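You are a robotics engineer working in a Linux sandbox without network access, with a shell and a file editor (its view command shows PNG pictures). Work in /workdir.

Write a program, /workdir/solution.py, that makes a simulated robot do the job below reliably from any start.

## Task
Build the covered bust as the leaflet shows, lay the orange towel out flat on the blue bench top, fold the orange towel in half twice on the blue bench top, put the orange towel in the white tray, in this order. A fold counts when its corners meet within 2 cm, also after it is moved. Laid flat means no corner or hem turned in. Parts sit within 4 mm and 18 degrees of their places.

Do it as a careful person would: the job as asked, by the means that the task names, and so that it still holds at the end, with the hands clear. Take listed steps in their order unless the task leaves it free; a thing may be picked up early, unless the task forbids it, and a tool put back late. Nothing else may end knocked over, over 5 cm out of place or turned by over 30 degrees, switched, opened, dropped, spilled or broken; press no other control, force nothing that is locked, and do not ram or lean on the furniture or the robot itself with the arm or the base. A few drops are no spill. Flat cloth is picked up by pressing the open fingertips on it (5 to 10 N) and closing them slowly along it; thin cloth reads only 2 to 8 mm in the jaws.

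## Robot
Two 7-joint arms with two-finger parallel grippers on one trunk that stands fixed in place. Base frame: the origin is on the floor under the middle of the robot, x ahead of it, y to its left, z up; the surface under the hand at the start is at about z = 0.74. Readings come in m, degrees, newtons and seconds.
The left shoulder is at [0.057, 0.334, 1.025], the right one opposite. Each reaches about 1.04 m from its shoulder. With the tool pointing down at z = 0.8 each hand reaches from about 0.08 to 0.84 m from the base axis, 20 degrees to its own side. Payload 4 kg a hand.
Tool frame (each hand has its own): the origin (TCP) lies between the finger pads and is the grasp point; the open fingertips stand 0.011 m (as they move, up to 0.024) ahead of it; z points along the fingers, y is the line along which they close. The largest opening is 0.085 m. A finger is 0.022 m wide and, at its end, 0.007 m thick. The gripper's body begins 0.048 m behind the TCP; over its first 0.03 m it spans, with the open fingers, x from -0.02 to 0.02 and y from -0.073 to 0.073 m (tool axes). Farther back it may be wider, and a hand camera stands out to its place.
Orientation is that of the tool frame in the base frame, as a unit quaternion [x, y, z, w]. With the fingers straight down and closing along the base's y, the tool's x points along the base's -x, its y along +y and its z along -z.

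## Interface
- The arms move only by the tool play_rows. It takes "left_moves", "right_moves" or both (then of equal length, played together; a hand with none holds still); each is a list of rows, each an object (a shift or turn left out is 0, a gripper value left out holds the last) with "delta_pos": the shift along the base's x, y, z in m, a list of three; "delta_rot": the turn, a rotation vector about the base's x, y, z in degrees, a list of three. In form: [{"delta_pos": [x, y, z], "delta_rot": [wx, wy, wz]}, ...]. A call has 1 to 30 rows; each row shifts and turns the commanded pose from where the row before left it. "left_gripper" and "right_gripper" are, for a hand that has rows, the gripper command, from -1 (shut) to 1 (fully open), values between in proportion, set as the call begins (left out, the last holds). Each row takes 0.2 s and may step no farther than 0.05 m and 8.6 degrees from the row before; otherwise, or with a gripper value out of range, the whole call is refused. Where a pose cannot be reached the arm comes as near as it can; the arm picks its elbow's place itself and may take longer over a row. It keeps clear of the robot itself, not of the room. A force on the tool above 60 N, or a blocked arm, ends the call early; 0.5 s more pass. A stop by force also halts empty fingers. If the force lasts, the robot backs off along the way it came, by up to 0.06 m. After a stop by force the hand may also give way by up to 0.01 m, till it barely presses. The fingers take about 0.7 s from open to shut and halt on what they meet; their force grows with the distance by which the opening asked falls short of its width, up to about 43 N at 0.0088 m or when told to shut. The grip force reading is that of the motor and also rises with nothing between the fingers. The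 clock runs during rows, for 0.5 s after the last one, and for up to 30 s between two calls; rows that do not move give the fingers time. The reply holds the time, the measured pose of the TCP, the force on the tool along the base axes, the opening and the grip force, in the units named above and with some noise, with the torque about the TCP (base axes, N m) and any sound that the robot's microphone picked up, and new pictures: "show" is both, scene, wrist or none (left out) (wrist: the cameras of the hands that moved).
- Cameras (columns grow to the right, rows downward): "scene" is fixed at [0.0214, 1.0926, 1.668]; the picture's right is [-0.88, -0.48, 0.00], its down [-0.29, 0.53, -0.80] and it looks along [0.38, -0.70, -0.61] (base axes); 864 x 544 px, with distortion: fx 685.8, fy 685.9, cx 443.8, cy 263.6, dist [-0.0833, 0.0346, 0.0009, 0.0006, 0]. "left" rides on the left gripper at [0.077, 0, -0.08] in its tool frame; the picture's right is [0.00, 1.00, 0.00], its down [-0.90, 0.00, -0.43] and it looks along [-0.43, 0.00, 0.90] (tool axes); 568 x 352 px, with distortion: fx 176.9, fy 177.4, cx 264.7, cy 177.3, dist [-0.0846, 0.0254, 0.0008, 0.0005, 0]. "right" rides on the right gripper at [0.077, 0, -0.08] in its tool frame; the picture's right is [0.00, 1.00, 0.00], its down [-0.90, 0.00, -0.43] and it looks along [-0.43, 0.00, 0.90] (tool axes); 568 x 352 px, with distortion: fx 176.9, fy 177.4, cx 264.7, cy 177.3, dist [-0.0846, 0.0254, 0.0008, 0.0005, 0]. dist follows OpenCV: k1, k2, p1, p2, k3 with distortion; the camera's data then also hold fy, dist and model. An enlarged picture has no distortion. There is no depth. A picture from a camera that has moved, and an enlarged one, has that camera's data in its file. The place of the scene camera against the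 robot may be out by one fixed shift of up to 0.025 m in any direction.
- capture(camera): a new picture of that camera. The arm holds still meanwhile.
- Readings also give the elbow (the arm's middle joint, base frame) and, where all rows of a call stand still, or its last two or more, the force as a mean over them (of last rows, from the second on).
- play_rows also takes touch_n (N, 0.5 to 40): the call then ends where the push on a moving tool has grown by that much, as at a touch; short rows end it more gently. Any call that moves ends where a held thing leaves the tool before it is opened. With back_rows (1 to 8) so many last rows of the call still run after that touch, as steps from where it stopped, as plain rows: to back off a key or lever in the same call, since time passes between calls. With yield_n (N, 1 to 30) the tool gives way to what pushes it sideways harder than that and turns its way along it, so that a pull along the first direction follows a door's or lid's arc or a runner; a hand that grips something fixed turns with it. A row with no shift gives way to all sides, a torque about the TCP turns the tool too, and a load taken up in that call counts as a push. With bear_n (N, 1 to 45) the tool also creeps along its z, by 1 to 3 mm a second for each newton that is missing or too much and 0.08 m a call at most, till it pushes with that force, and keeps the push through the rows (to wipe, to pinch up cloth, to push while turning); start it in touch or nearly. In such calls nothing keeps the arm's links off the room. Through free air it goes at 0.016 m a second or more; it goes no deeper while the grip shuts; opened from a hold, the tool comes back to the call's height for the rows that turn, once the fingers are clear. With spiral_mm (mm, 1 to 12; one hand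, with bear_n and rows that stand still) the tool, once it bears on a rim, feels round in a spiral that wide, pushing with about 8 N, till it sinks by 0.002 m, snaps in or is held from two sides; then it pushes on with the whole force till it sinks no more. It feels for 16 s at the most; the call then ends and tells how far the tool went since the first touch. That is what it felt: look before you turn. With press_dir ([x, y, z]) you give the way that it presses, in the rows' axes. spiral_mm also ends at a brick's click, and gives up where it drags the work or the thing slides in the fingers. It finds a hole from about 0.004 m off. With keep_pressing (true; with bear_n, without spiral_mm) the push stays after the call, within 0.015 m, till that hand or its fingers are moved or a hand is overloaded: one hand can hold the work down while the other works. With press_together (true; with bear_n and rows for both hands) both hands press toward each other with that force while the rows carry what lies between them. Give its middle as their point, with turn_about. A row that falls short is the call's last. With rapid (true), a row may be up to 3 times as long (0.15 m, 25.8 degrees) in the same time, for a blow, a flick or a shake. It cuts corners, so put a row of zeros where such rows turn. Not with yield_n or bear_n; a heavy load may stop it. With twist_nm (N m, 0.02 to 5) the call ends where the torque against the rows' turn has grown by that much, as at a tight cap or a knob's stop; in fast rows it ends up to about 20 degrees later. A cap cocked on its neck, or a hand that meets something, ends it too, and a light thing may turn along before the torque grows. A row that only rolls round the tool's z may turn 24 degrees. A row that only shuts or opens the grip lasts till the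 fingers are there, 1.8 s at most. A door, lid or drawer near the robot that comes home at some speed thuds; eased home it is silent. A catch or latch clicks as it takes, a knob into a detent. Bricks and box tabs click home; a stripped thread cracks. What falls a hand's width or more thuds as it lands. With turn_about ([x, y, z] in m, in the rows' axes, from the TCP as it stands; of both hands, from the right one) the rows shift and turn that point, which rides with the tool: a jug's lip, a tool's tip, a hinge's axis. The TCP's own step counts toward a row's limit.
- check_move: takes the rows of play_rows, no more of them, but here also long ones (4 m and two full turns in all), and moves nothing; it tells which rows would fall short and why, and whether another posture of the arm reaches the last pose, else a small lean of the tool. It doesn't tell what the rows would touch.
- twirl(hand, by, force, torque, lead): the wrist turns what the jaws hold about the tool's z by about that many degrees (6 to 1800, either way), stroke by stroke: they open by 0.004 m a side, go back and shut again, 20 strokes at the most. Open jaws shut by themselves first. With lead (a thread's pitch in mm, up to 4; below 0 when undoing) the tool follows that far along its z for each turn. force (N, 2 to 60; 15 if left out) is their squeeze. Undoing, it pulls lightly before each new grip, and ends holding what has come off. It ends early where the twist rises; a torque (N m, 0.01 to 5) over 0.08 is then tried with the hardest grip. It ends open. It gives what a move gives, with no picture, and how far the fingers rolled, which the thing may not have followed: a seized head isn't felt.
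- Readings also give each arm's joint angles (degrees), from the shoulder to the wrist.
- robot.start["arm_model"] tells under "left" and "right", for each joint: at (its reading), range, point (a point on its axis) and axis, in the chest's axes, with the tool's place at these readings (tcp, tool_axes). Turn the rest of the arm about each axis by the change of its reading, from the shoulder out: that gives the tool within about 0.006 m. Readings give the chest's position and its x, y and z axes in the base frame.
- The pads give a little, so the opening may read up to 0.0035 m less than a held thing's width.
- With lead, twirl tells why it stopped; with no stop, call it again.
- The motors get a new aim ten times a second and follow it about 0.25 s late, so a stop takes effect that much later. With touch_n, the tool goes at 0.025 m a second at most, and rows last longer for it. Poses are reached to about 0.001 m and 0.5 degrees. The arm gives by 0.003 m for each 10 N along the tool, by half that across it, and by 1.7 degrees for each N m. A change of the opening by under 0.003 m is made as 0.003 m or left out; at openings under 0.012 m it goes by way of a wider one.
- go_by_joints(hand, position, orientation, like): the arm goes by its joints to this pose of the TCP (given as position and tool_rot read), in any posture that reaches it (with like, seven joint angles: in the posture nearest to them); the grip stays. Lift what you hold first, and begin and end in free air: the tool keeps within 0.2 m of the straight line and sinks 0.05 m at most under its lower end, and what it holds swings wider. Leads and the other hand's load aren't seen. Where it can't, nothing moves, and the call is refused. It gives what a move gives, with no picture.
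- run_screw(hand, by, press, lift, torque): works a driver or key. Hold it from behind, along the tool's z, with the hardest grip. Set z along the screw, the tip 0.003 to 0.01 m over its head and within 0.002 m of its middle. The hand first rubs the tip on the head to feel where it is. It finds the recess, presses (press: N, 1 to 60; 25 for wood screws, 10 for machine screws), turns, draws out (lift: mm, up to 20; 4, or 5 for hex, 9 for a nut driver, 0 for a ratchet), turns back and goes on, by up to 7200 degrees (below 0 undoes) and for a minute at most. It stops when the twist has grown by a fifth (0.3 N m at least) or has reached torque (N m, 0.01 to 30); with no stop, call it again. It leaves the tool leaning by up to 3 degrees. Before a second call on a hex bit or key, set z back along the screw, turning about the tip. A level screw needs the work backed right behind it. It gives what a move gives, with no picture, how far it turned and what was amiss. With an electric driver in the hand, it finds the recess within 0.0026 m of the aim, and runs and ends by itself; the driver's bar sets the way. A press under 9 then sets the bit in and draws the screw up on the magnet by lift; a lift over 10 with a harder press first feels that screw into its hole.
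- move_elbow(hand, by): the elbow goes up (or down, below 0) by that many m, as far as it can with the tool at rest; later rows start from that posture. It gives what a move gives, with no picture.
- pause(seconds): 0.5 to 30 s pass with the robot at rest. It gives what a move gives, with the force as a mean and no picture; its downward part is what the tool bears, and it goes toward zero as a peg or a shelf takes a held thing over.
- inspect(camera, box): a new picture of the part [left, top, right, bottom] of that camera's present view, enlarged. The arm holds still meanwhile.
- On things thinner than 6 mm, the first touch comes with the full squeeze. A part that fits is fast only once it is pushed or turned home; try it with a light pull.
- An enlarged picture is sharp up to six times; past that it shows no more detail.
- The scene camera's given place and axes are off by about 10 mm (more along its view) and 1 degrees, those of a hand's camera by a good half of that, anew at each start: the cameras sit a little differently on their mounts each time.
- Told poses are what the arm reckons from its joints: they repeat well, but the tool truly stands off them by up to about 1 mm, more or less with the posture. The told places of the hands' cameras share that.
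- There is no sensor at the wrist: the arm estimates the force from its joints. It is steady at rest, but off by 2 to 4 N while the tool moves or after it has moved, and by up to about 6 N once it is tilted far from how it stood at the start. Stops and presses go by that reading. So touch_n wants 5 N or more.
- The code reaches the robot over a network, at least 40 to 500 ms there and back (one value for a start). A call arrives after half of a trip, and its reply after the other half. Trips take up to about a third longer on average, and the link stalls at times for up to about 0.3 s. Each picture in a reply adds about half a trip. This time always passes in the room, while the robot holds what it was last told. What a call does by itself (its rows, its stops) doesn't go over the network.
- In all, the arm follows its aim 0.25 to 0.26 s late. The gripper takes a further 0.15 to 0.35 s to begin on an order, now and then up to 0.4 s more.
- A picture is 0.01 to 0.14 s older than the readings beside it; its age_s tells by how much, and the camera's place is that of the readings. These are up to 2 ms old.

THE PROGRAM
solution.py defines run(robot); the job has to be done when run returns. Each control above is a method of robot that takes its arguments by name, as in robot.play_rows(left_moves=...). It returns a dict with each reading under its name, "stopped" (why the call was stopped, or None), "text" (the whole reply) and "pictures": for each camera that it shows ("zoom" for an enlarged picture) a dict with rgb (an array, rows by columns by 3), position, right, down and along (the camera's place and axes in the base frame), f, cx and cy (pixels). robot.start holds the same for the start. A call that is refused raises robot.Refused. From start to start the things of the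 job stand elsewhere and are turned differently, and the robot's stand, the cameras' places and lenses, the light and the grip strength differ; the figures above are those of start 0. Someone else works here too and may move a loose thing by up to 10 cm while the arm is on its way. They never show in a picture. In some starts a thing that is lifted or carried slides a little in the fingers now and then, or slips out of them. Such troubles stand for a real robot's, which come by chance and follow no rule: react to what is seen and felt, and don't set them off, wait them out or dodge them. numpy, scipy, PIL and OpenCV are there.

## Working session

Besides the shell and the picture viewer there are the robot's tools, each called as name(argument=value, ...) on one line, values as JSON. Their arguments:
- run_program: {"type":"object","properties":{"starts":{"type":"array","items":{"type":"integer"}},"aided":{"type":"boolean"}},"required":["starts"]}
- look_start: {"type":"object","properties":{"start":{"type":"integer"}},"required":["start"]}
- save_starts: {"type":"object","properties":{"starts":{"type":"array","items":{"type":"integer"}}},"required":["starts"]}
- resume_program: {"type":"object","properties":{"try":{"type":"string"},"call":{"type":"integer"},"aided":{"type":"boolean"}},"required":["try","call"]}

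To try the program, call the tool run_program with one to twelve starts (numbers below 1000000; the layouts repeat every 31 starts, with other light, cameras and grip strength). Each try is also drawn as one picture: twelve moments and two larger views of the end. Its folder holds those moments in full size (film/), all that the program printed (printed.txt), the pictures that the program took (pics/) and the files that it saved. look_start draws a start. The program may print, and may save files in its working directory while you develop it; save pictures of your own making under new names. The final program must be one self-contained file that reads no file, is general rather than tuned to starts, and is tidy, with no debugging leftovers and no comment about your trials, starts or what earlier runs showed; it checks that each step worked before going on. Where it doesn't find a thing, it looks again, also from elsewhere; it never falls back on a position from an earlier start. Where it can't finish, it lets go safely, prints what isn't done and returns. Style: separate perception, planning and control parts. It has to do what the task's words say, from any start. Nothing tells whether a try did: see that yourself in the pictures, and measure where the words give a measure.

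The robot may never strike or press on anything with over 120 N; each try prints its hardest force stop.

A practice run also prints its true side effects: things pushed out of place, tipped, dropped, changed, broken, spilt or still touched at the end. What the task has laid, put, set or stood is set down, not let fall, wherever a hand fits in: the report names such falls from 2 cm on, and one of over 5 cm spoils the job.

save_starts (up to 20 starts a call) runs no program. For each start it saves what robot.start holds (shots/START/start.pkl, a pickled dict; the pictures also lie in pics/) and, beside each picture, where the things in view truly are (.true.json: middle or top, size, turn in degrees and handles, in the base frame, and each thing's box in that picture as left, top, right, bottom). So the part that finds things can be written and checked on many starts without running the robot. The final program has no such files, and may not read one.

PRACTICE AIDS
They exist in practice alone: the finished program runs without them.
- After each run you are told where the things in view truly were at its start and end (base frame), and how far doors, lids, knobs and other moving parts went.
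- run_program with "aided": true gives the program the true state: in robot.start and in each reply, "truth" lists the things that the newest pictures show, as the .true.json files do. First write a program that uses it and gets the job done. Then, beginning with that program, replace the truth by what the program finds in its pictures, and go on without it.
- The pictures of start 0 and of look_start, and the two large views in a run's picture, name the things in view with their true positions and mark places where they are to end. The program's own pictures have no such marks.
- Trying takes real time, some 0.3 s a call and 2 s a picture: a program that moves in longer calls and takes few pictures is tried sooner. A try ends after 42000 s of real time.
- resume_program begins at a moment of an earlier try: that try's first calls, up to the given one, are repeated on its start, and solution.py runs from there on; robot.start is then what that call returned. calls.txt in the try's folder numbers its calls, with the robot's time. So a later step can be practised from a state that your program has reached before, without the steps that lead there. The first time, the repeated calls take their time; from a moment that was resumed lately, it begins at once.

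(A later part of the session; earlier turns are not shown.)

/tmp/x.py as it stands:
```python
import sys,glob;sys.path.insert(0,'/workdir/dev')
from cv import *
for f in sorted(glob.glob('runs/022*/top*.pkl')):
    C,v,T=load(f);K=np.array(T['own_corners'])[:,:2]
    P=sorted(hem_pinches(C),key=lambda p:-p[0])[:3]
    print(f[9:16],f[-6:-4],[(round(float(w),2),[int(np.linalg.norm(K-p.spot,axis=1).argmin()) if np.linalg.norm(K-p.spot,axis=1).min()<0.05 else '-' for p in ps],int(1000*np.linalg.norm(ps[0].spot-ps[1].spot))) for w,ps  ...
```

```bash
cd /workdir; cat src/20_things.py src/25_bench.py
```

```text
# ======================================================================================
# Perception: the bust's parts, the stand and the cover
# ======================================================================================
# A pose is [x, y, yaw]. A part's own frame has its origin at the hole in its foot and x toward the nose.


def placed(points, pose, level=0.0):
    """Points of a thing's own frame, with the thing at that pose and so high over the bench."""
    return turned(points, pose[2]) + at_height(pose, level)


class Hulls:
    """A solid made of convex pieces, each given by its corners."""

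    def __init__(self, *pieces):
        self.balls = np.c_[np.vstack(pieces), np.zeros(sum(map(len, pieces)))]
        self.cuts = np.cumsum([len(piece) for piece in pieces])[:-1]

    def gaps(self, view, pixels, centres):
        """How far the pixels' rays pass outside the solid whose corners stand at these centres."""
        gaps = []
        for piece in np.split(view.project(centres), self.cuts):
            corners = piece[cv2.convexHull(piece.astype(np.float32), returnPoints=False)[:, 0]]
            edges = np.roll(corners, -1, axis=0) - corners
            normals = edges[:, ::-1] * [1, -1] / np.linalg.norm(edges, axis=1, keepdims=True)
            gaps.append((pixels @ normals.T - (corners * normals).sum(axis=1)).max(axis=1))
        return np.min(gaps, axis=0) * view.pixel_size(centres.mean(axis=0))

    def surface(self):
        shares = np.array([(a, b, 20 - a - b) for a in range(21) for b in range(21 - a)]) / 20
        points = np.vstack([shares @ piece[face] for piece in np.split(self.balls[:, :3], self.cuts)
                            for face in ConvexHull(piece).simplices])
        return points[np.unique(np.round(points / 0.0025), axis=0, return_index=True)[1]]


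class Balls:
    """A solid made of overlapping balls, given as x, y, z and radius in millimetres."""

    def __init__(self, balls):
        self.balls = np.array(balls) / 1000

    def gaps(self, view, pixels, centres):
        """How far the pixels' rays pass outside the solid whose balls stand at these centres."""
        offsets = centres - view.origin
        across = (offsets ** 2).sum(axis=1) - (view.rays(pixels) @ offsets.T) ** 2
        return (np.sqrt(np.maximum(across, 0)) - self.balls[:, 3]).min(axis=1)

    def surface(self):
        ways = Rotation.random(150, random_state=0).apply(UP)
        points = (self.balls[:, None, :3] + self.balls[:, None, 3:] * ways).reshape(-1, 3)
        depth = (self.balls[:, 3] - np.linalg.norm(points[:, None] - self.balls[:, :3], axis=2)).max(axis=1)
        return np.maximum(points[depth < 0.0003], [-1, -1, 0])


def block(half, low, high):
    return [[x, y, z] for x in (-half, half) for y in (-half, half) for z in (low, high)]


def rings(*sizes):
    """Corners of a round solid with these (radius, height) pairs."""
    return np.array([[*(radius * direction(angle)), height] for radius, height in sizes for angle in range(0, 360, 10)])


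def mirrored(height, half):
    """Corners of a level section that is alike on both sides, from those of one side in millimetres."""
    return [[x / 1000, side * y / 1000, height] for x, y in half for side in (1, -1)]


# height: of the face that the next thing sits on; period: the turn after which it looks the same (0: any)
Thing = namedtuple("Thing", "name material backdrop solid height period tolerance")
STAND = Thing("stand", "black", "clear", Hulls(rings((0.0668, 0), (0.0668, 0.013))), 0.020, 0, 0.003)
COVER = Thing("cover", "tint", "bench", Hulls(rings((0.059, 0), (0.0625, 0.148))), 0.15, 0, 0.003)
PLINTH = Thing("plinth", "wood", "clear", Hulls(block(0.023, 0, 0.022), block(0.003, 0.022, 0.042)), 0.022, 90, 0.0015)
NECK = Thing("neck", "stone", "clear", Hulls(
    np.vstack([mirrored(0, [(24.7, 0), (20.1, 9.3), (14.3, 17.8), (-6.2, 17.7), (-17.8, 12.6), (-18.7, 0)]),
               mirrored(0.024, [(23.0, 9.3), (7.0, 18.4), (-12.0, 11.0)]),
               mirrored(0.048, [(32.6, 0), (26.4, 8.3), (20.0, 13.8), (12.0, 16.2), (4.0, 14.0), (-4.4, 9.5)])]),
    np.add(block(0.003, 0.048, 0.064), [0.0137, 0, 0])), 0.048, 360, 0.0016)
HEAD = Thing("head", "stone", "clear", Balls([
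    [0.6, -2.5, 17.1, 16.4], [8.6, 0.5, 12.8, 18.6], [44.1, 0.1, 11.1, 10.3], [-2.9, -12.0, 39.3, 7.8],
    [-3.8, 11.2, 47.2, 6.7], [30.4, 0.1, 12.3, 12.0], [-4.9, -11.2, 53.4, 5.1], [-2.4, 11.5, 36.0, 8.0],
    [-0.4, 2.9, 14.9, 15.7], [-5.7, 11.3, 59.0, 4.1], [14.4, -0.6, 18.3, 16.1], [-2.1, -11.3, 31.9, 8.4],
    [-0.9, -0.1, 13.8, 17.9], [53.4, 0.1, 15.8, 5.0], [5.2, 12.2, 6.8, 8.0], [5.7, -10.7, 8.2, 9.3],
    [4.3, -0.8, 30.5, 6.7], [38.5, -1.0, 9.0, 10.0], [39.2, 0.1, 13.0, 10.0], [-2.5, 12.1, 29.0, 7.9],
    [-5.5, -11.5, 60.6, 2.7], [-4.0, -12.0, 46.8, 6.6], [14.6, -7.4, 8.3, 9.6], [-1.3, -0.1, 11.7, 17.5],
    [-5.0, 3.1, 3.0, 9.9], [23.6, -0.2, 14.1, 12.9]]), 0.065, 360, 0.0013)
PARTS = (PLINTH, NECK, HEAD)


def mask_of(view, thing, least=5):
    mask = view.shows(thing.material, least)
    if thing.name in ("plinth", "neck"):
        mask = mask | view.shows("brass", 3)
    return cv2.morphologyEx(mask, cv2.MORPH_CLOSE, disc(5))


def contours_of(mask):
    return cv2.findContours(mask, cv2.RETR_EXTERNAL, cv2.CHAIN_APPROX_NONE)[0]


def outlines(view, thing, share=0.3):
    """For each patch of the thing's material: its contour, and the part of it that borders on the bench."""
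    by_bench = cv2.dilate(view.shows(thing.backdrop), disc(11))
    by_bench[[0, -1]] = by_bench[:, [0, -1]] = 0
    for contour in contours_of(mask_of(view, thing)):
        free = by_bench[contour[:, 0, 1], contour[:, 0, 0]] > 0
        if free.sum() > 60 and free.mean() > share:
            yield contour, contour[free, 0][::1 + free.sum() // 150].astype(float)


def fit_pose(view, pixels, thing, guess, level):
    """The pose near the guess at which the thing's outline passes through the pixels, and how far off it is."""
    def gaps(pose):
        return thing.solid.gaps(view, pixels, placed(thing.solid.balls[:, :3], pose, level))

    scale = np.array([0.001, 0.001, 3.0 if thing.period else 0.0])
    fit = least_squares(lambda step: gaps(guess + step * scale) / 0.001, np.zeros(3), loss="soft_l1", max_nfev=25)
    return guess + fit.x * scale, float(np.percentile(np.abs(fit.fun), 75)) * 0.001


def silhouette(view, thing, pose, level=0.0, margin=0.0):
    """Mask, at a third of the view's size, of where the thing would show, less that margin."""
    rows, columns = np.mgrid[:view.rgb.shape[0]:3, :view.rgb.shape[1]:3]
    pixels = np.c_[columns.ravel(), rows.ravel()].astype(float)
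    return thing.solid.gaps(view, pixels, placed(thing.solid.balls[:, :3], pose, level)).reshape(rows.shape) < -margin


def gone(view, thing, pose, level=0.0):
    """Whether bare bench shows where the thing should be."""
    inside = silhouette(view, thing, pose, level, 0.003)
    bare = view.shows("bench", 9)[::3, ::3] & (view.tone[::3, ::3, 2] > -0.6)
    debug(f'bare {thing.name} {(bare & inside).sum() / max(inside.sum(), 1):.2f}')
    return (bare & inside).sum() > 0.2 * inside.sum()


def sightings(view, thing, level):
    """Each pose at which the view shows the thing standing upright, with a weight for how well."""
    middle = thing.solid.balls[:, :3].mean(axis=0)
    breadth = np.ptp(thing.solid.balls[:, 1]) + 2 * np.median(thing.solid.balls[:, 3])
    for contour, pixels in outlines(view, thing):
        spot = view.on_level(contour[:, 0].mean(axis=0), level + middle[2])
        size = np.sqrt(cv2.contourArea(contour)) * view.pixel_size(at_height(spot, level + middle[2]))
        if not 0.5 < size / breadth < 2.5:
            continue
        guesses = [np.r_[spot - turned(middle, yaw)[:2], yaw] for yaw in range(0, max(thing.period, 1), 45)]
        pose, misfit = min((fit_pose(view, pixels, thing, guess, level) for guess in guesses), key=lambda fit: fit[1])
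        inside = silhouette(view, thing, pose, level)
        patch = cv2.fillPoly(np.zeros(view.rgb.shape[:2], np.uint8), [contour if thing.period else cv2.convexHull(contour)], 1)
        overlap = (inside & patch[::3, ::3]).sum() / max((inside | patch[::3, ::3]).sum(), 1)
        if misfit < thing.tolerance and overlap > 0.72:
            yield pose, overlap ** 4 * len(pixels) / len(contour) ** 0.5 / (misfit + 0.0003)


def find(views, thing, level=0.0, taken=()):
    """The pose of the upright thing that the views best agree on, or None. Other things stand at the taken poses."""
    seen = [(pose, weight) for view in views for pose, weight in sightings(view, thing, level)
            if all(np.linalg.norm(pose[:2] - other[:2]) > 0.03 for other in taken)]
    if not seen:
        return None
    poses, weights = np.array([pose for pose, _ in seen]), np.array([weight for _, weight in seen])
    close = np.linalg.norm(poses[:, None, :2] - poses[None, :, :2], axis=2) < 0.015
    return poses[np.argmax(close @ weights + weights)]


def find_fallen(views, thing, spot):
    """Rotation and shift of a part that lies about there in any way, from views of several sides; or None."""
    balls, sights, rays = thing.solid.balls, [], []
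    for view in views:
        aim = tuple(view.project(at_height(spot, 0.02)))
        contour = max(contours_of(mask_of(view, thing, 11)), key=lambda c: cv2.pointPolygonTest(c, aim, True), default=None)
        if contour is not None and 0.025 < np.sqrt(cv2.contourArea(contour)) * view.pixel_size(at_height(spot, 0)) < 0.075:
            sights.append((view, contour[::1 + len(contour) // 60, 0].astype(float)))
            rays.append(view.rays(contour[:, 0].mean(axis=0)))
    if len(sights) < 3:
        return None
    across = [np.eye(3) - np.outer(ray, ray) for ray in rays]
    centre = np.linalg.solve(sum(across), sum(a @ view.origin for a, (view, _) in zip(across, sights)))
    middle = np.median(thing.solid.surface(), axis=0)

    def gaps(state):
        centres = Rotation.from_rotvec(state[:3]).apply(balls[:, :3] - middle) + centre + 0.03 * state[3:]
        return np.concatenate([thing.solid.gaps(view, pixels, centres) for view, pixels in sights]) / 0.001

    guesses = np.c_[Rotation.random(700, random_state=0).as_rotvec(), np.zeros((700, 3))]
    guesses = sorted(guesses, key=lambda guess: np.abs(gaps(guess)).mean())[:20]
    fit = min((least_squares(gaps, guess, loss="soft_l1", max_nfev=25) for guess in guesses), key=lambda fit: fit.cost)
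    if np.percentile(np.abs(fit.fun), 75) * 0.001 > 1.3 * thing.tolerance:
        return None
    rotation = Rotation.from_rotvec(fit.x[:3])
    return rotation, centre + 0.03 * fit.x[3:] - rotation.apply(middle)


def nose_heading(view, stand):
    """The heading of the stand's lettering, which runs from near its middle toward the nose; None if hidden."""
    parts = cv2.dilate(view.shows("stone", 11) | view.shows("wood", 11), disc(9))
    spots = view.on_level(np.argwhere((view.tone[..., 2] > 0.55) & (parts == 0))[:, ::-1], STAND.height) - stand[:2]
    spots = spots[np.abs(np.linalg.norm(spots, axis=1) - 0.036) < 0.02]
    if len(spots) < 30:
        return None
    spots = spots[np.linalg.norm(spots - np.median(spots, axis=0), axis=1) < 0.026]
    spread, axes = np.linalg.eigh(np.cov(spots.T))
    if not (spread[0] < 0.004 ** 2 and spread[1] > 0.008 ** 2):
        return None
    return heading(axes[:, 1] * np.sign(axes[:, 1] @ spots.mean(axis=0)))


def find_peg(view, near, height):
    """The middle of the brass peg's top that stands about there and so high, or None."""
    pixels = np.argwhere(view.shows("brass", 3))[:, ::-1]
    spots = view.on_level(pixels, height)
    close = np.linalg.norm(spots - near[:2], axis=1) < 0.009
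    if close.sum() < 20:
        return None
    light = view.tone[pixels[close, 1], pixels[close, 0], 2]
    return spots[close][light > np.percentile(light, 90) - 0.35].mean(axis=0)


# ======================================================================================
# Perception: the plan of the bench
# ======================================================================================

TRAY_HALF = np.array([0.133, 0.108])  # of its floor


class Grid:
    """A raster over the bench; rows run along x and columns along y."""

    def __init__(self, low, high, cell):
        self.low, self.cell = np.array(low, float), cell
        self.shape = tuple(np.round((np.array(high) - self.low) / cell).astype(int))

    def spots(self, mask):
        return self.low + np.argwhere(mask) * self.cell

    def outline(self, contour):
        return self.low + contour.reshape(-1, 2)[:, ::-1] * self.cell

    def sample(self, image, spots):
        cells = np.clip(np.round((np.asarray(spots) - self.low) / self.cell).astype(int), 0, np.array(self.shape) - 1)
        return image[cells[..., 0], cells[..., 1]]

    def disc(self, width):
        return disc(int(width / self.cell) | 1)

    def draw(self, view, image, height=0.0):
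        """What the view's image shows on the level so high over the bench."""
        basis = np.c_[[0, self.cell, 0], [self.cell, 0, 0], at_height(self.low, height) - view.origin]
        matrix = np.array([[view.f, 0, view.middle[0]], [0, view.f, view.middle[1]], [0, 0, 1]]) @ view.axes.T @ basis
        drawn = cv2.warpPerspective(image, matrix, self.shape[::-1], flags=cv2.WARP_INVERSE_MAP | cv2.INTER_NEAREST)
        rows, columns = np.ogrid[:self.shape[0], :self.shape[1]]
        drawn[matrix[2, 0] * columns + matrix[2, 1] * rows + matrix[2, 2] < 0.02] = 0
        return drawn

    def share(self, views, material, height=0.0):
        """For each cell, the share of the views that take it in and show that material there."""
        seen = sum(self.draw(view, np.ones(view.rgb.shape[:2], np.uint8), height) for view in views)
        return sum(self.draw(view, view.shows(material), height) for view in views) / np.maximum(seen, 1)


class BenchPlan:
    """Where the bench top, the tray, the leaflet and the towel are."""

    def __init__(self, views):
        self.views = views
        self.grid = grid = Grid((0.15, -0.95), (1.25, 0.95), 0.005)
        bare = cv2.morphologyEx((grid.share(views, "clear") > 0.15).astype(np.uint8), cv2.MORPH_OPEN, disc(5))
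        if not bare.any():
            raise Trouble("the bench top was not found")
        self.top = cv2.fillPoly(np.zeros_like(bare), [cv2.convexHull(max(contours_of(bare), key=cv2.contourArea))], 1)
        self.towel = self.top & (grid.share(views, "orange", 0.01) > 0.5)
        self.tray, self.in_tray = None, np.zeros_like(bare)
        self.find_tray(views)
        covered = self.top & (1 - bare) & (grid.share(views, "white", 0.015) > 0.3)
        covered = cv2.morphologyEx(covered, cv2.MORPH_CLOSE, grid.disc(0.02))
        self.leaflet = np.zeros_like(bare)
        for contour in contours_of(cv2.morphologyEx(covered & (1 - self.in_tray), cv2.MORPH_OPEN, grid.disc(0.015))):
            if cv2.contourArea(contour) * grid.cell ** 2 > 0.008:
                cv2.fillPoly(self.leaflet, [contour], 1)

    def find_tray(self, views, height=0.015):
        """Take the tray's pose, with x along its long side, from these views. False if they do not show it."""
        grid = self.grid
        pale = grid.share(views, "white", height) + grid.share(views, "stone", height) > 0.6
        solid = cv2.morphologyEx(self.top & pale & (grid.share(views, "clear") < 0.15), cv2.MORPH_CLOSE, grid.disc(0.01))
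        solid = cv2.morphologyEx(cv2.drawContours(solid, contours_of(solid), -1, 1, cv2.FILLED), cv2.MORPH_OPEN, grid.disc(0.08))
        for contour in contours_of(solid):
            middle, sides, angle = cv2.minAreaRect(grid.outline(contour).astype(np.float32))
            if np.abs(np.sort(sides) - [0.23, 0.28]).max() < 0.04 and cv2.contourArea(contour) * grid.cell ** 2 > 0.05:
                self.tray = np.r_[middle, wrap(angle + 90 * (sides[0] < sides[1]), 180)]
                self.in_tray = cv2.dilate(cv2.fillPoly(np.zeros_like(solid), [contour], 1), grid.disc(0.03))
                return True
        return False

    def columns(self):
        """The leaflet and the tray's rim as obstacles. The leaflet leans back from its foot."""
        lanes = np.nonzero(self.leaflet.any(axis=0))[0][::3]
        feet = self.grid.low + np.c_[self.leaflet[:, lanes].argmax(axis=0), lanes] * self.grid.cell
        columns = [[x + back, y, 0.012, BENCH_Z + min(0.06 + 2.5 * back, 0.27)] for x, y in feet for back in np.arange(0, 0.2, 0.025)]
        if self.tray is not None:
            corners = placed(np.array([[1, 1, 0], [-1, 1, 0], [-1, -1, 0], [1, -1, 0]]) * np.r_[TRAY_HALF + 0.004, 0], self.tray)
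            spots = np.linspace(corners, np.roll(corners, 1, axis=0), 20, endpoint=False).reshape(-1, 3)
            columns += [[*spot[:2], 0.005, BENCH_Z + 0.03] for spot in spots]
        return np.reshape(columns, (-1, 4))

    def tray_holds(self, spots):
        return self.tray is not None and bool((np.abs(turned(spots - self.tray[:2], -self.tray[2])) < TRAY_HALF + 0.006).all())

    def room(self, spots):
        """How far the spots are from the bench's edge and from the towel."""
        free = self.top & (1 - self.towel)
        return self.grid.sample(cv2.distanceTransform(free, cv2.DIST_L2, 5), spots) * self.grid.cell

    def patches(self, material):
        """The middles of the small patches of that material on the bench."""
        mask = cv2.erode(self.top, disc(5)) & (self.grid.share(self.views, material, 0.015) > 0.5)
        mask &= 1 - (self.in_tray | cv2.dilate(self.leaflet, disc(3)))
        return [self.grid.outline(contour).mean(axis=0) for contour in contours_of(cv2.morphologyEx(mask, cv2.MORPH_OPEN, disc(3)))
                if 0.0003 < cv2.contourArea(contour) * self.grid.cell ** 2 < 0.005]

    def rough_front(self):
        spots = self.grid.spots(self.top)
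        return spots[np.abs(spots[:, 1]) < 0.1, 0].min()

    def front_edge(self, view):
        """The x of the bench's front edge, from a view down on it. The paint ends a little inside the worn edge."""
        xs = self.rough_front() + np.arange(-0.02, 0.015, 0.0005)
        colours = np.log(view.sample(np.dstack(np.meshgrid(xs, view.origin[1] + np.linspace(-0.2, 0.2, 80)))) + 3)
        blueness = colours[..., 2] - colours[..., 0]
        blueness = np.median(blueness[np.argsort(blueness.min(axis=1))[30:]], axis=0)
        return xs[2 + np.argmax(blueness[4:] - blueness[:-4])] - 0.003
```

```bash
cd /workdir; cat dev/dbg.py dev/d1.py dev/x.py mk.sh; ls dev
```

```text
import pickle,time
STATE='*';TRUTH={};G={};LOG=open('log.txt','w',buffering=1)
def log(*a): print(*a,file=LOG)
np.set_printoptions(precision=1,suppress=True,linewidth=200)
class Spy:
    """dev wrapper: keeps truth, prints stops"""
    def __init__(s,r):
        s._r=r;s.Refused=r.Refused;s.start=dict(r.start);s.note(r.start);s.n=0;s.last=r.start
        if 'left_position' not in s.start or not {'left','right','scene'}<=set(s.start.get('pictures') or {}):
            pics={h:s.note(r.capture(camera=h))['pictures'][h] for h in('left','right','scene')}
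            s.start=dict(r.pause(seconds=0.5));s.start['pictures']=pics;s.n=4
        G['spy']=s
    def note(s,r):
        for t in r.get('truth') or []: TRUTH[t['name']+('_top' if 'top' in t else '')]=t
        if 'left_position' in r: s.last=r
        for n in ('clear dust cover','white tray','bust stand','leaflet'):
            if n in TRUTH and 'watch' in G:
                p=np.array(TRUTH[n]['centre']);q=G['watch'].setdefault(n,p)
                if np.linalg.norm(p-q)>0.0016: log(f'  MOVED #{s.n} {n} {1000*(p-q)}',*[(1000*np.array(s.last[h+'_position']),np.round(G['arms'].attitude(h))) for h in SIDE]);G['watch'][n]=p
        if 'short' in (r.get('text') or '') and 'left_position' in r: log('  SHORT',[x for x in r['text'].split('\n') if 'short' in x][0][:200])
        if r.get('stopped'): log('  STOP',r['time_s'],r['stopped'].split('; the comm')[0])
        return r
    def __getattr__(s,n):
        f=getattr(s._r,n)
        def call(**k):
            s.n+=1
            if n=='play_rows' and 'cols' in G:
                for h in SIDE:
                    p,R=np.array(s.last[h+'_position']),Rotation.from_quat(s.last[h+'_tool_rot']);B=hand_balls(max(s.last[h+'_width'],(k.get(h+'_gripper',-1)+1)*0.0425));best=(1,)
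                    for row in k.get(h+'_moves',[]):
                        p=p+row['delta_pos'];R=Rotation.from_rotvec(row.get('delta_rot',[0,0,0]),degrees=True)*R;w=(p,tool_attitude(R,0));c=clearance(w,B,G['cols'])
                        if c<best[0]: best=(c,w)
                    if best[0]<0.003:
                        import traceback;log(f'  NEAR #{s.n} {h} {1000*best[0]:.0f} at {1000*best[1][0]} {best[1][1]}',[x.name for x in traceback.extract_stack()[-5:-1]])
            return s.note(f(**k))
        return call
def st(A,h):
    r=A.reading;return f"t={r['time_s']} p={r[h+'_position']} F={r[h+'_force']} w={r[h+'_width']} ff={r[h+'_finger_force']}"
def tw():
    t=TRUTH['orange towel'];c=np.array(t['own_corners']);d=np.linalg.norm(c[:,None]-c,axis=2)*1000;return f"{np.round(1000*(c-[0,0,.74])).astype(int).tolist()} open {t['lies_open']} top {1000*(t['top_z']-.74):.0f}"+(f" SPREAD {d.max():.0f}" if d.max()<80 else f" PAIRS {np.sort(d,1)[:,1].max():.0f}" if np.sort(d,1)[:,1].max()<50 else '')
NAMES={'stand':'bust stand','cover':'clear dust cover','plinth':'walnut plinth','neck':'grey bust neck','head':'grey bust head'}
def debug(msg,thing=None,pose=None,level=0.0):
    r=G['spy'].last;o=f"#{G['spy'].n} t{r['time_s']:.0f} {msg}"
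    if thing is not None:
        o+=' '+thing.name
        t=TRUTH.get(NAMES[thing.name])
        if pose is None: o+=' None'
        elif t:
            y=t['yaw']+180;q=np.array(t['centre'][:2])+direction(y)*{'head':-0.0192,'neck':-0.0062}.get(thing.name,0)
            o+=f" true-est {(q-pose[:2])*1000} z {(t['foot_top_z'][0]-0.74-level)*1000:.0f} yaw {wrap(y-pose[2],thing.period or 360) if thing is not COVER else 0:.1f} tilt {t['tilt']}"
        else: o+=f" {pose*[1000,1000,1]}"
    log(o+f" | w {r['left_width']*1000:.1f} F {r['left_force']} j7 {r['left_joint angles'][6]:.0f}")
_v=[0]
def debug_view(view,cloth):
    _v[0]+=1;pickle.dump((view.picture,view.bench_tone,TRUTH['orange towel'],G['arms'].mount[min(SIDE,key=lambda h:np.linalg.norm(G['arms'].position(h)-view.origin))]),open(f'top{_v[0]:02d}.pkl','wb'))
    q,m=cloth.quadrilateral
    log(f"#{G['spy'].n} t{G['spy'].last['time_s']:.0f} VIEW{_v[0]} {tw()} area {cloth.area/.10275:.2f} whole {cloth.whole} misfit {m*1000:.0f} sides {np.linalg.norm(q-np.roll(q,1,0),axis=1)*1000}")
def setup(robot,bust=True):
    """survey and bust, or the state that an earlier try saved"""
    import os
    S=Spy(robot);A=G['arms']=Arms(S);P=Workplace(A)
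    if robot.start['time_s']>1:
        import glob
        for f in sorted(glob.glob(f'/workdir/runs/{STATE}/state.pkl'))[::-1]:
            d=pickle.load(open(f,'rb'))
            if np.linalg.norm(d['poses'][0][:2]-TRUTH['blue bench top_top']['top'][:2]-[-0.055,0.29])<0.004: break
        log('state',f)
        A.mount,A.bench_tone=d['mount'],d['tone'];P.plan=BenchPlan.__new__(BenchPlan);P.plan.__dict__=d['plan'];P.plan.grid=Grid((0.15, -0.95), (1.25, 0.95), 0.005)
        P.poses=dict(zip(P.poses,d['poses']));P.built=list(Bust.order);G['watch']={};G['cols']=P.obstacles();return S,A,P
    P.survey()
    try: Bust(P).build()
    except Trouble as e: log('BUST FAILED',e);A.set_down()
    pickle.dump(dict(mount=A.mount,tone=A.bench_tone,plan={k:v for k,v in P.plan.__dict__.items() if k not in('views','grid')},poses=list(P.poses.values())),open('state.pkl','wb'))
    G['watch']={};G['cols']=P.obstacles();log(f'#{S.n} BUST DONE');return S,A,P
_s=[0]
def debug_shot(tag,*hands,r=0.06):
    A=G['arms']
    for h in hands:
        v=A.look(h,A.position(h)+A.rotation(h).apply([0,0,0.035]),r);_s[0]+=1
        cv2.imwrite(f's{_v[0]:02d}_{_s[0]:02d}_{tag}_{h}.png',cv2.resize(np.ascontiguousarray(v.rgb[:,:,::-1]),None,fx=.7,fy=.7,interpolation=cv2.INTER_AREA))
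def debug_lift(paths):
    G['arms'].follow({h:p[:1] for h,p in paths.items()},step=0.02,turn=6);debug_shot('F1lift',*SIDE)

STEPS=28
def run(robot):
    S,A,P=setup(robot);A.go_home();T=Towel(P)
    try: T.fold_and_stow();log('DONE')
    except Trouble as e: log(e)
    A.go_home();log('covered',Bust(P).covered());A.go_home()

_n=[0]
def save(im,tag):
    im=np.ascontiguousarray(im);cv2.putText(im,tag,(5,20),0,0.55,(255,255,0),1)
    _n[0]+=1;cv2.imwrite(f'x{_n[0]:02d}.png',im[...,::-1])
def tc():
    t=TRUTH['orange towel'];return f"{np.round(1000*(np.array(t['own_corners'])-[0,0,.74])).astype(int).tolist()} open {t['lies_open']} top {1000*(t['top_z']-.74):.0f}"
def scene(A,tag='',p=None,r=45,h='left'):
    S=A.robot;p=A.position(h)+A.rotation(h).apply([0,0,0.02]) if p is None else p;L=S.start['pictures']['scene'];x=p-L['position']
    u=np.array([x@L['right'],x@L['down']])/(x@L['along'])*L['f']+[L['cx'],L['cy']]
    im=S.inspect(camera='scene',box=[int(max(u[0]-r,0)),int(max(u[1]-r,0)),int(min(u[0]+r,864)),int(min(u[1]+r,544))])['pictures']['zoom']['rgb']
    save(cv2.resize(np.ascontiguousarray(im[:,160:704]),(330,330),interpolation=cv2.INTER_AREA),tag);log(f'#{S.n} {tag} {tc()} w {A.width("left")*1000:.1f} {A.width("right")*1000:.1f}')
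def wrist(A,h,tag,r=0.04):
    v=A.look(h,A.position(h)+A.rotation(h).apply([0,0,0.02]),r);save(cv2.resize(v.rgb[:,108:460],(330,330)),tag);log(f'#{A.robot.n} {tag} {tc()} w {A.width("left")*1000:.1f} {A.width("right")*1000:.1f}')
def lr(spots):
    s=sorted(spots,key=lambda p:-p[1]);return dict(zip(SIDE,s))
def drag(A,spots,shifts,force=5,rows=8):
    w={h:hand_over(h,spots[h],0,SIDE[h]*90) for h in spots}
    A.follow({h:[leaned_to_reach(h,*raised(w[h],0.1)),raised(w[h],0.03)] for h in w},opening=0.012)
    A.follow({h:[raised(w[h],0.006)] for h in w},step=0.012)
    A.grip(spots,0.012,rest=4,bear_n=force,press_dir=[0,0,-1])
    A.reading=A.robot.play_rows(**{h+'_moves':[{'delta_pos':[*(np.array(shifts[h])/rows).tolist(),0]}]*rows for h in spots},bear_n=force,press_dir=[0,0,-1])
    log('dragged',[(1000*(A.position(h)-w[h][0]),A.force(h)) for h in w])
    A.follow({h:[raised(A.waypoint(h),0.05)] for h in w},step=0.02)
def corners(T):
    c=T.see();q,_=c.quadrilateral();o=q[np.argsort(q[:,0])];return c,lr(o[:2]),lr(o[2:])
def variant():
    f='/workdir/dev/variant.txt';v=int(open(f).read());open(f,'w').write(str(v+1));log('VARIANT',v);return v
def gather(A,ws,opening,force=7,steps=4):
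    A.follow({h:[leaned_to_reach(h,*raised(w,0.12)),raised(w,0.04)] for h,w in ws.items()},opening=opening)
    A.follow({h:[raised(w,0.008)] for h,w in ws.items()},step=0.014)
    A.grip(ws,opening,rest=5,bear_n=force,press_dir=[0,0,-1])
    for s in range(1,steps+1): A.grip(ws,opening*(1-s/steps),rest=2,bear_n=force,press_dir=[0,0,-1])
def release(A,hs,out,opening=0.024):
    o=np.r_[out,0]
    A.follow({h:[(A.position(h)+o*opening/2,None)] for h in hs},step=0.008,opening=opening,rest=2)
    A.follow({h:[(A.position(h)+o*0.03+z*UP,None) for z in(0,0.05)] for h in hs},step=0.008)
def fold1(A,T):
    c,N,F=corners(T)
    M={h:(N[h]+F[h])/2 for h in SIDE};u=unit(M['left']-M['right']);span=np.linalg.norm(M['left']-M['right'])-0.034
    ws={h:hand_over(h,M[h]-SIDE[h]*0.017*u,0,heading(u)-90+SIDE[h]*90) for h in SIDE}
    gather(A,ws,0.05)
    A.follow({h:[raised(ws[h],0.16)] for h in SIDE},step=0.02)
    f,m=T.site
    def play(*c,**k): return A.follow({h:[hand_over(h,np.array([f+a,m+SIDE[h]*span/2]),z,SIDE[h]*90) for a,z in c] for h in SIDE},**k)
    play((-0.045,0.16),(-0.045,0.05),step=0.02,rest=2);scene(A,'edge',r=100)
    play((0.02,0.025),(0.13,0.02),(0.16,0.008),step=0.015)
    release(A,SIDE,[1,0])
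    T.near=np.array([f+0.12,m]);T.see();log(f'#{A.robot.n} FOLD1',tc())
def fold2(A,T,force=8,op=0.05):
    c,N,F=corners(T);f,m=T.site
    mid=(sum(N.values())+sum(F.values()))/4;u=unit(N['left']+F['left']-N['right']-F['right']);v=turned(u,-90)
    span=0.11;sg={'left':-1,'right':1};ws={}
    for h,s in sg.items():
        spot=mid+s*v*span/2
        ws[h]=fingertips_at(spot,unwound(h,at_height(spot,0),np.r_[heading(v)+180,v*(32 if s<0 else 0)]))
    swing=-90-heading(v)
    def turnp(sh,z,x): return {h:fingertips_at(x+turned(sg[h]*v*span/2,sh*swing),np.r_[ws[h][1][0]+sh*swing,(1-sh)*turned(ws[h][1][1:],sh*swing)+sh*np.array([0,-SIDE[h]*(24 if sg[h]<0 else 6)])],z) for h in SIDE}
    P_=[turnp(0,0.22,mid),turnp(.5,0.22,mid),turnp(1,0.22,mid)]
    gather(A,ws,op,force);wrist(A,'left','pinched2',0.06);wrist(A,'right','pinched2',0.06)
    log(A.follow({h:[p[h] for p in P_] for h in SIDE},step=0.02,turn=6))
    def play(*c,**k): return A.follow({h:[turnp(1,z,np.array([f+a,m]))[h] for a,z in c] for h in SIDE},**k)
    scene(A,'up2',r=90,p=A.position('right')-0.1*UP)
    log(play((-0.045,0.22),(-0.045,0.06),step=0.02,rest=2));scene(A,'edge2',r=90,p=A.position('right')-0.1*UP)
    log(play((0.02,0.03),(0.19,0.025),(0.22,0.012),step=0.015));wrist(A,'right','end2',0.09)
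    release(A,SIDE,[1,0],0.03);T.near=np.array([f+0.13,m]);T.see();log(f'#{A.robot.n} FOLD2',tc())
def tipoff(o): return np.interp(o,[0,0.02,0.04,0.06,0.085],[0.0238,0.0232,0.0215,0.018,0.011])
def stow(A,T,v):
    c,N,F=corners(T);f,m=T.site;h='right';tray=T.place.plan.tray
    e,near=(F['left']+F['right'])/2,(N['left']+N['right'])/2;inw=unit(near-e)
    o,leans,force=[(0.072,(4,4,5,7,10,12,12),7),(0.05,(6,7,9,13,16,16),7),(0.08,(3,3,3,3,3,3,3),10)][v];d=o-0.006
    yaw=heading(inw)%360-270;n=len(leans)-1
    def pose(k,z=0.004):
        op=o*(1-k/n);att=np.r_[yaw,leans[k]*inw];R=tool_rotation(att);y=R.apply([0,1,0]);y*=np.sign(y[:2]@inw)
        return at_height(e+d*inw,z)-y*op/2-R.apply(UP)*tipoff(op),att
    A.follow({h:[raised(pose(0),0.12),raised(pose(0),0.04)]},opening=o);A.follow({h:[raised(pose(0),0.006)]},step=0.014)
    pr=dict(bear_n=force,press_dir=[0,0,-1]);A.grip([h],o,rest=5,**pr);log('z',1000*(A.position(h)-pose(0)[0]),A.reading['right_torque'])
    for k in range(1,n+1):
        dp=pose(k)[0]-pose(k-1)[0];dr=(tool_rotation(pose(k)[1])*tool_rotation(pose(k-1)[1]).inv()).as_rotvec(degrees=True)
        A.reading=A.robot.play_rows(right_moves=[{'delta_pos':[dp[0],dp[1],0],'delta_rot':dr.tolist()},{'delta_pos':[0,0,0]}],right_gripper=gripper_command(o*(1-k/n)),**pr)
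        if k in(n//2,n): wrist(A,h,f'k{k}',0.09);log('z',1000*(A.position(h)-pose(k)[0]),A.reading['right_torque'])
    A.follow({h:[hand_over(h,e+a*inw,z,yaw) for a,z in((d+0.005,0.05),(d+0.03,0.11),(0.15,0.2))]},step=0.02);scene(A,'up3',r=90,p=A.position(h)-0.1*UP)
    def play(*c,**k): return A.follow({h:[hand_over(h,np.array([a,tray[1]+0.003]),z,-90) for a,z in c]},**k)
    L=0.1875-d;t=tray[0];play((f-0.04,0.2),(f-0.04,L-0.02),step=0.02,turn=6,rest=2);scene(A,'hang',r=90,p=A.position(h)-0.08*UP)
    play((f+0.04,0.08),(t+0.0,0.055),(t+0.095-d,0.015),step=0.012);wrist(A,h,'end3',0.09)
    A.follow({h:[(A.position(h)+[0.03,0,0],None)]},step=0.008,opening=0.06,rest=2);A.follow({h:[raised(A.waypoint(h),0.06)]},step=0.01)
    T.near=tray[:2];T.see();log(f'#{A.robot.n} STOW',tc(),TRUTH['white tray']['centre'])
def stow2(A,T,v,crease=None):
    c,N,F=corners(T);log('STANDING',tc());f,m=T.site;h='right';tray=T.place.plan.tray
    e,near=(F['left']+F['right'])/2,(N['left']+N['right'])/2;inw=unit(near-e);yaw=heading(inw)%360-270
    log('edge',1000*e,1000*crease)
    w=hand_over(h,crease,0,yaw)
    A.follow({h:[raised(w,0.12),raised(w,0.06)]},opening=0.06);wrist(A,h,'above',0.1);A.follow({h:[raised(w,0.006)]},step=0.014)
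    for o in(0.04,0.02,0): A.grip([h],o,rest=2)
    wrist(A,h,'regrasp',0.09);t=tray[0]
    if v==0:
        A.follow({h:[hand_over(h,crease+a*inw,z,yaw) for a,z in((0.005,0.05),(0.04,0.12),(0.12,0.2))]},step=0.02);scene(A,'up3',r=90,p=A.position(h)-0.1*UP)
        def play(*c,**k): return A.follow({h:[hand_over(h,np.array([a,tray[1]+0.003]),z,-90) for a,z in c]},**k)
        play((f-0.04,0.2),(f-0.04,0.12),step=0.02,turn=6,rest=2)
        play((f+0.04,0.07),(t+0.0,0.05),(t+0.075,0.015),step=0.012);out=[1,0]
    else:
        end=np.array([t,tray[1]-0.078]);L=np.linalg.norm(end-crease);way=unit(end-crease);th0=wrap(heading(-inw)-heading(way));P=[]
        for s in np.linspace(0,L,15)[1:]:
            p=crease+way*s;th=2*np.degrees(np.arctan(np.tan(np.radians(th0/2))*np.exp(-s/0.11)))
            z=np.interp(p[1]-tray[1],[-0.078,0,0.06,0.15,0.2],[0.016,0.035,0.05,0.05,0.02])
            P.append(hand_over(h,p,z,heading(way)+th-90))
        A.follow({h:P[:8]},step=0.015);scene(A,'rim',r=90,p=A.position(h)-0.03*UP);A.follow({h:P[8:]},step=0.015);out=[0,-1]
    wrist(A,h,'end3',0.09);o=np.r_[out,0]
    A.follow({h:[(A.position(h)+o*0.008,None)]},step=0.008,opening=0.02,rest=2);A.follow({h:[(A.position(h)+o*0.012+0.03*UP,None),(A.position(h)+o*0.012+0.07*UP,None)]},step=0.01)
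    T.near=tray[:2];T.see();log(f'#{A.robot.n} STOW',tc(),TRUTH['white tray']['centre'])
#!/bin/bash
cd /workdir; cat src/*.py > dev/sol.py; cat src/*.py dev/dbg.py > solution.py; for f in "$@"; do cat dev/$f.py >> solution.py; done; python3 -c "import ast;ast.parse(open('solution.py').read())"
b1.py
b2.py
b3.py
both.py
c1.py
c2.py
c3.py
cal.py
cr.py
cv.py
cz.py
d1.py
d2.py
d3.py
dbg.py
e1.py
e10.py
e11.py
e12.py
e13.py
e14.py
e15.py
e16.py
e17.py
e18.py
e19.py
e2.py
e20.py
e21.py
e22.py
e23.py
e3.py
e30.py
e4.py
e5.py
e6.py
e7.py
e8.py
e9.py
f.py
f1.py
fm.py
fv.py
g.py
k1.py
k2.py
lay.py
lib0.py
model.py
model2.py
mt.py
pk.py
runv.py
sk2.py
sol.py
sol_old.py
src_v1
src_v2
src_v3
src_v4
src_v5
state.pkl
stats.py
surv.py
t1.py
t10.py
t11.py
t12.py
t13.py
t2.py
t3.py
t4.py
t5.py
t6.py
t7.py
t8.py
t9.py
tl.py
variant.txt
x.py
```

```bash
cd /workdir; for s in 35 44; do echo == $s; grep -v "surveyed\|bare \|seated" runs/108_start$s/log.txt | sed -n '1,200p' | awk '/BUST/{print;exit}1' | cut -c1-230 | sed -n '12,75p'; done
```

```text
== 35
#79 t108 sight stand true-est [-0.2  1.2] z 0 yaw 90.0 tilt 0 | w 85.0 F [0.0, 0.6, -1.5] j7 85
#79 t108 nose 89.0110104758369 | w 85.0 F [0.0, 0.6, -1.5] j7 85
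#79 t108 peg [0.8 0.2] | w 85.0 F [0.0, 0.6, -1.5] j7 85
#81 t111 sight neck true-est [1.  0.6] z 0 yaw -1.5 tilt 0 | w 85.0 F [-0.2, 0.1, -1.0] j7 85
#81 t111 grasp [0. 0. 0.] gap 0.033 | w 85.0 F [-0.2, 0.1, -1.0] j7 85
#87 t126 gripped | w 37.1 F [0.3, -1.3, -1.0] j7 -60
  STOP 127.3 stopped in row 5 (left hand): the held thing left the tool
#88 t127 carried False | w 0.0 F [0.3, 0.1, -0.9] j7 -62
#88 t127 LOST | w 0.0 F [0.3, 0.1, -0.9] j7 -62
#91 t131 sight stand true-est [-0.6  0.7] z 0 yaw 90.0 tilt 0 | w 85.3 F [-0.5, -0.2, -2.2] j7 -70
#91 t131 nose 89.34237435329192 | w 85.3 F [-0.5, -0.2, -2.2] j7 -70
#91 t131 peg [ 0.5 -0.3] | w 85.3 F [-0.5, -0.2, -2.2] j7 -70
#93 t134 sight neck None | w 85.3 F [0.1, 0.2, -1.0] j7 -70
#95 t137 sight neck None | w 85.3 F [0.0, 0.3, -1.1] j7 -70
#135 t196 fallen [459.3 265.5] (array([-99.6,  -7.5,   4.8]), array([483.5, 271.5, 763.7])) neck true-est [-7.4  5.7] z -13 yaw -89.0 tilt 87 | w 85.3 F [-1.7, -0.8, -0.6] j7 64
#136 t196 righting (array([0.4, 0.3, 0.8]), array([10. , 23.6,  4.2])) (array([0.5, 0.5, 0.8]), array([171.5,  61.2, -16.3])) 0.03918277852576736 | w 85.3 F [-1.7, -0.8, -0.6] j7 64
#140 t215 righting grip | w 40.7 F [-0.8, -1.2, -1.0] j7 105
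  SHORT left hand out of reach, approached as far as the arm can: row 12 (row 12: joint 4, 7 at its end (1 is at the shoulder); short by 0.006 m and 6.0 degrees)
#142 t221 righting set [ -41.8 -142.4   58.9] | w 40.0 F [-2.6, -2.0, -1.8] j7 176
  SHORT left hand out of reach, approached as far as the arm can: row 1 (row 1: joint 4, 7 at its end (1 is at the shoulder); short by 0.006 m and 0.0 degrees)
#146 t228 sight neck None | w 85.3 F [-1.2, -1.2, -1.4] j7 140
#148 t230 sight neck None | w 85.3 F [-0.9, -0.8, -1.2] j7 140
#187 t280 fallen [588.7 173.7] None neck true-est [-1008.    827.2] z -749 yaw -127.0 tilt 95 | w 85.3 F [-0.2, -0.6, -0.8] j7 43
#196 t298 fallen [917.2 567.2] None neck true-est [-1336.5   433.7] z -749 yaw -127.0 tilt 95 | w 85.3 F [-1.5, -2.2, -1.9] j7 35
#235 t351 fallen [588.8 175.8] None neck true-est [-1008.1   825.2] z -749 yaw -127.0 tilt 95 | w 85.3 F [-1.3, -0.2, -0.2] j7 48
#243 t366 fallen [949.3 -11.6] None neck true-est [-1368.6  1012.6] z -749 yaw -127.0 tilt 95 | w 85.3 F [-2.6, -0.7, -1.2] j7 11
#282 t420 fallen [588.9 172.5] None neck true-est [-1008.2   828.5] z -749 yaw -127.0 tilt 95 | w 85.3 F [-1.3, 0.4, -1.7] j7 51
#291 t438 fallen [948.3 -17. ] None neck true-est [-1367.6  1018. ] z -749 yaw -127.0 tilt 95 | w 85.3 F [-1.7, -0.8, -0.3] j7 12
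#330 t492 fallen [589.2 174.7] None neck true-est [-1008.5   826.3] z -749 yaw -127.0 tilt 95 | w 85.3 F [-0.5, -0.2, -1.7] j7 55
#340 t511 fallen [945.2 -21.3] None neck true-est [-1364.4  1022.2] z -749 yaw -127.0 tilt 95 | w 85.3 F [-1.5, -0.1, -0.1] j7 29
BUST FAILED the neck was not found upright
== 44
#79 t112 sight stand true-est [-0.4  1.1] z 0 yaw 90.0 tilt 0 | w 85.2 F [-0.3, -0.4, 0.0] j7 120
#79 t112 nose 89.00137805270374 | w 85.2 F [-0.3, -0.4, 0.0] j7 120
#79 t112 peg [ 0.6 -0.3] | w 85.2 F [-0.3, -0.4, 0.0] j7 120
#81 t114 sight neck true-est [-0.1  1. ] z 0 yaw -2.2 tilt 0 | w 85.2 F [0.0, -1.3, -1.9] j7 106
#81 t114 grasp [0. 0. 0.] gap 0.033 | w 85.2 F [0.0, -1.3, -1.9] j7 106
#86 t126 gripped | w 37.2 F [0.6, -0.9, 0.2] j7 172
  STOP 127.9 stopped in row 5 (left hand): the held thing left the tool
#87 t128 carried False | w 0.0 F [0.6, 0.1, 0.7] j7 167
#87 t128 LOST | w 0.0 F [0.6, 0.1, 0.7] j7 167
#90 t132 sight stand true-est [-0.1  1. ] z 0 yaw 90.0 tilt 0 | w 85.2 F [0.9, 0.3, -1.1] j7 156
#90 t132 nose 88.81481791926034 | w 85.2 F [0.9, 0.3, -1.1] j7 156
#90 t132 peg [ 1.1 -0.4] | w 85.2 F [0.9, 0.3, -1.1] j7 156
#92 t134 sight neck None | w 85.2 F [-0.3, -0.9, -1.1] j7 131
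#94 t137 sight neck None | w 85.2 F [-0.5, -0.6, -0.8] j7 131
#127 t171 sight neck None | w 85.2 F [-0.6, -0.5, 0.1] j7 106
#129 t173 sight neck None | w 85.2 F [-0.1, -0.4, 0.0] j7 106
#138 t192 fallen [437.1 301.1] None neck true-est [ 254.3 -157.3] z -6 yaw 42.0 tilt 94 | w 85.2 F [-1.0, -0.3, 0.3] j7 75
#146 t210 fallen [692.3 153.8] (array([ 66.8, -73.9,  -8.9]), array([669.9, 166.7, 760.3])) neck true-est [ -0.9 -10. ] z -6 yaw 42.0 tilt 94 | w 85.2 F [0.1, -0.9, 0.0] j7 62
#147 t210 righting (array([0.7, 0.2, 0.8]), array([10. , 23.6,  4.2])) (array([0.5, 0.5, 0.8]), array([261.9,  -3.4, -23.8])) 0.05652017439457585 | w 85.2 F [0.1, -0.9, 0.0] j7 62
#151 t229 righting grip | w 56.4 F [-0.6, 0.4, 0.4] j7 141
  STOP 237.4 stopped in row 5 (left hand): the held thing left the tool
#154 t237 righting set [  90.  -199.3  120.4] | w 1.2 F [1.4, -0.6, -0.3] j7 81
#158 t245 sight neck None | w 85.2 F [-0.4, -0.1, -0.3] j7 94
#160 t247 sight neck None | w 85.2 F [-0.2, -0.4, -1.0] j7 95
#193 t280 sight neck None | w 85.2 F [1.1, -2.2, 0.3] j7 110
#195 t282 sight neck None | w 85.2 F [1.0, -1.8, 0.6] j7 110
#203 t299 fallen [519.8 189.7] (array([-79.3,  60.5,  -6.5]), array([542.6, 183.5, 759.3])) neck true-est [-3.1 13.3] z -6 yaw -127.0 tilt 94 | w 85.2 F [-0.3, -1.5, 0.3] j7 66
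#204 t299 righting (array([0.5, 0.2, 0.8]), array([140. ,  27.6, -23.1])) (array([0.5, 0.6, 0.8]), array([292.1,  24.6, -52.3])) 0.03870361095970358 | w 85.2 F [-0.3, -1.5, 0.3] j7 66
#208 t316 righting grip | w 36.8 F [0.3, -0.9, -0.3] j7 154
  STOP 325.8 stopped in row 12 (left hand): the force on the tool passed its limit at 67 N (the readings are from after the stop)
#211 t326 righting set [  5.  -12.8 109. ] | w 36.8 F [0.8, -0.7, -1.9] j7 -26
#215 t333 sight neck None | w 85.2 F [0.8, -1.5, 0.1] j7 -71
#217 t335 sight neck None | w 85.2 F [0.3, -2.0, 0.6] j7 -72
#250 t375 sight neck None | w 85.2 F [0.9, -0.9, -0.4] j7 112
#252 t378 sight neck None | w 85.2 F [0.9, -0.6, -0.6] j7 112
#261 t396 fallen [436.7 302.2] None neck true-est [230.7 167.8] z -9 yaw 75.0 tilt 95 | w 85.2 F [0.7, -0.5, 0.7] j7 83
#269 t413 fallen [682.  473.8] (array([-96.2,  26.1,  -8. ]), array([698.7, 460.4, 759.4])) neck true-est [-14.6  -3.8] z -9 yaw 75.0 tilt 95 | w 85.2 F [-0.8, -1.2, -0.1] j7 97
#270 t413 righting (array([0.7, 0.5, 0.8]), array([150.,  52., -30.])) (array([0.5, 0.6, 0.8]), array([274.5,  18.3, -32.6])) 0.0409031918551057 | w 85.2 F [-0.8, -1.2, -0.1] j7 97
  STOP 425.4 stopped in row 16 (left hand): the force on the tool passed its limit at 90 N (the readings are from after the stop)
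  STOP 426.9 stopped in row 2 (left hand): the force on the tool passed its limit at 86 N (the readings are from after the stop)
#305 t462 sight neck None | w 85.2 F [0.8, -0.8, 0.7] j7 111
#307 t465 sight neck None | w 85.2 F [0.5, -0.9, 0.8] j7 111
#316 t484 fallen [436.9 301. ] None neck true-est [230.5 169. ] z -9 yaw 75.0 tilt 95 | w 85.2 F [1.3, -0.8, -0.7] j7 81
#324 t501 fallen [682.  473.8] (array([-96.2,  26.1,  -7.5]), array([698.9, 460.5, 759.2])) neck true-est [-14.6  -3.8] z -9 yaw 75.0 tilt 95 | w 85.2 F [1.0, -2.3, 0.0] j7 97
#325 t501 righting (array([0.7, 0.5, 0.8]), array([150.,  52., -30.])) (array([0.5, 0.5, 0.8]), array([273.6,  17.8, -32.6])) 0.03987672896214768 | w 85.2 F [1.0, -2.3, 0.0] j7 97
  STOP 512.5 stopped in row 16 (left hand): the force on the tool passed its limit at 79 N (the readings are from after the stop)
  STOP 514.0 stopped in row 2 (left hand): the force on the tool passed its limit at 75 N (the readings are from after the stop)
#360 t550 sight neck None | w 85.2 F [0.2, -1.3, 0.7] j7 112
#362 t552 sight neck None | w 85.2 F [0.3, -1.4, 0.8] j7 112
#372 t572 fallen [436.8 301.1] None neck true-est [230.6 168.9] z -9 yaw 75.0 tilt 95 | w 85.2 F [0.8, -1.7, -0.4] j7 81
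#380 t589 fallen [681.7 473.8] (array([-96.3,  26.1,  -6.4]), array([698.7, 460.5, 758.9])) neck true-est [-14.3  -3.8] z -9 yaw 75.0 tilt 95 | w 85.2 F [-0.3, -1.7, -0.1] j7 97
#381 t589 righting (array([0.7, 0.5, 0.8]), array([150. ,  41.6, -24. ])) (array([0.5, 0.5, 0.8]), array([302.2,  37.8, -29. ])) 0.041081006861002675 | w 85.2 F [-0.3, -1.7, -0.1] j7 97
  STOP 600.3 stopped in row 14 (left hand): the force on the tool passed its limit at 68 N (the readings are from after the stop)
  STOP 602.0 stopped in row 2 (left hand): the force on the tool passed its limit at 68 N (the readings are from after the stop)
BUST FAILED the neck was not found upright
```

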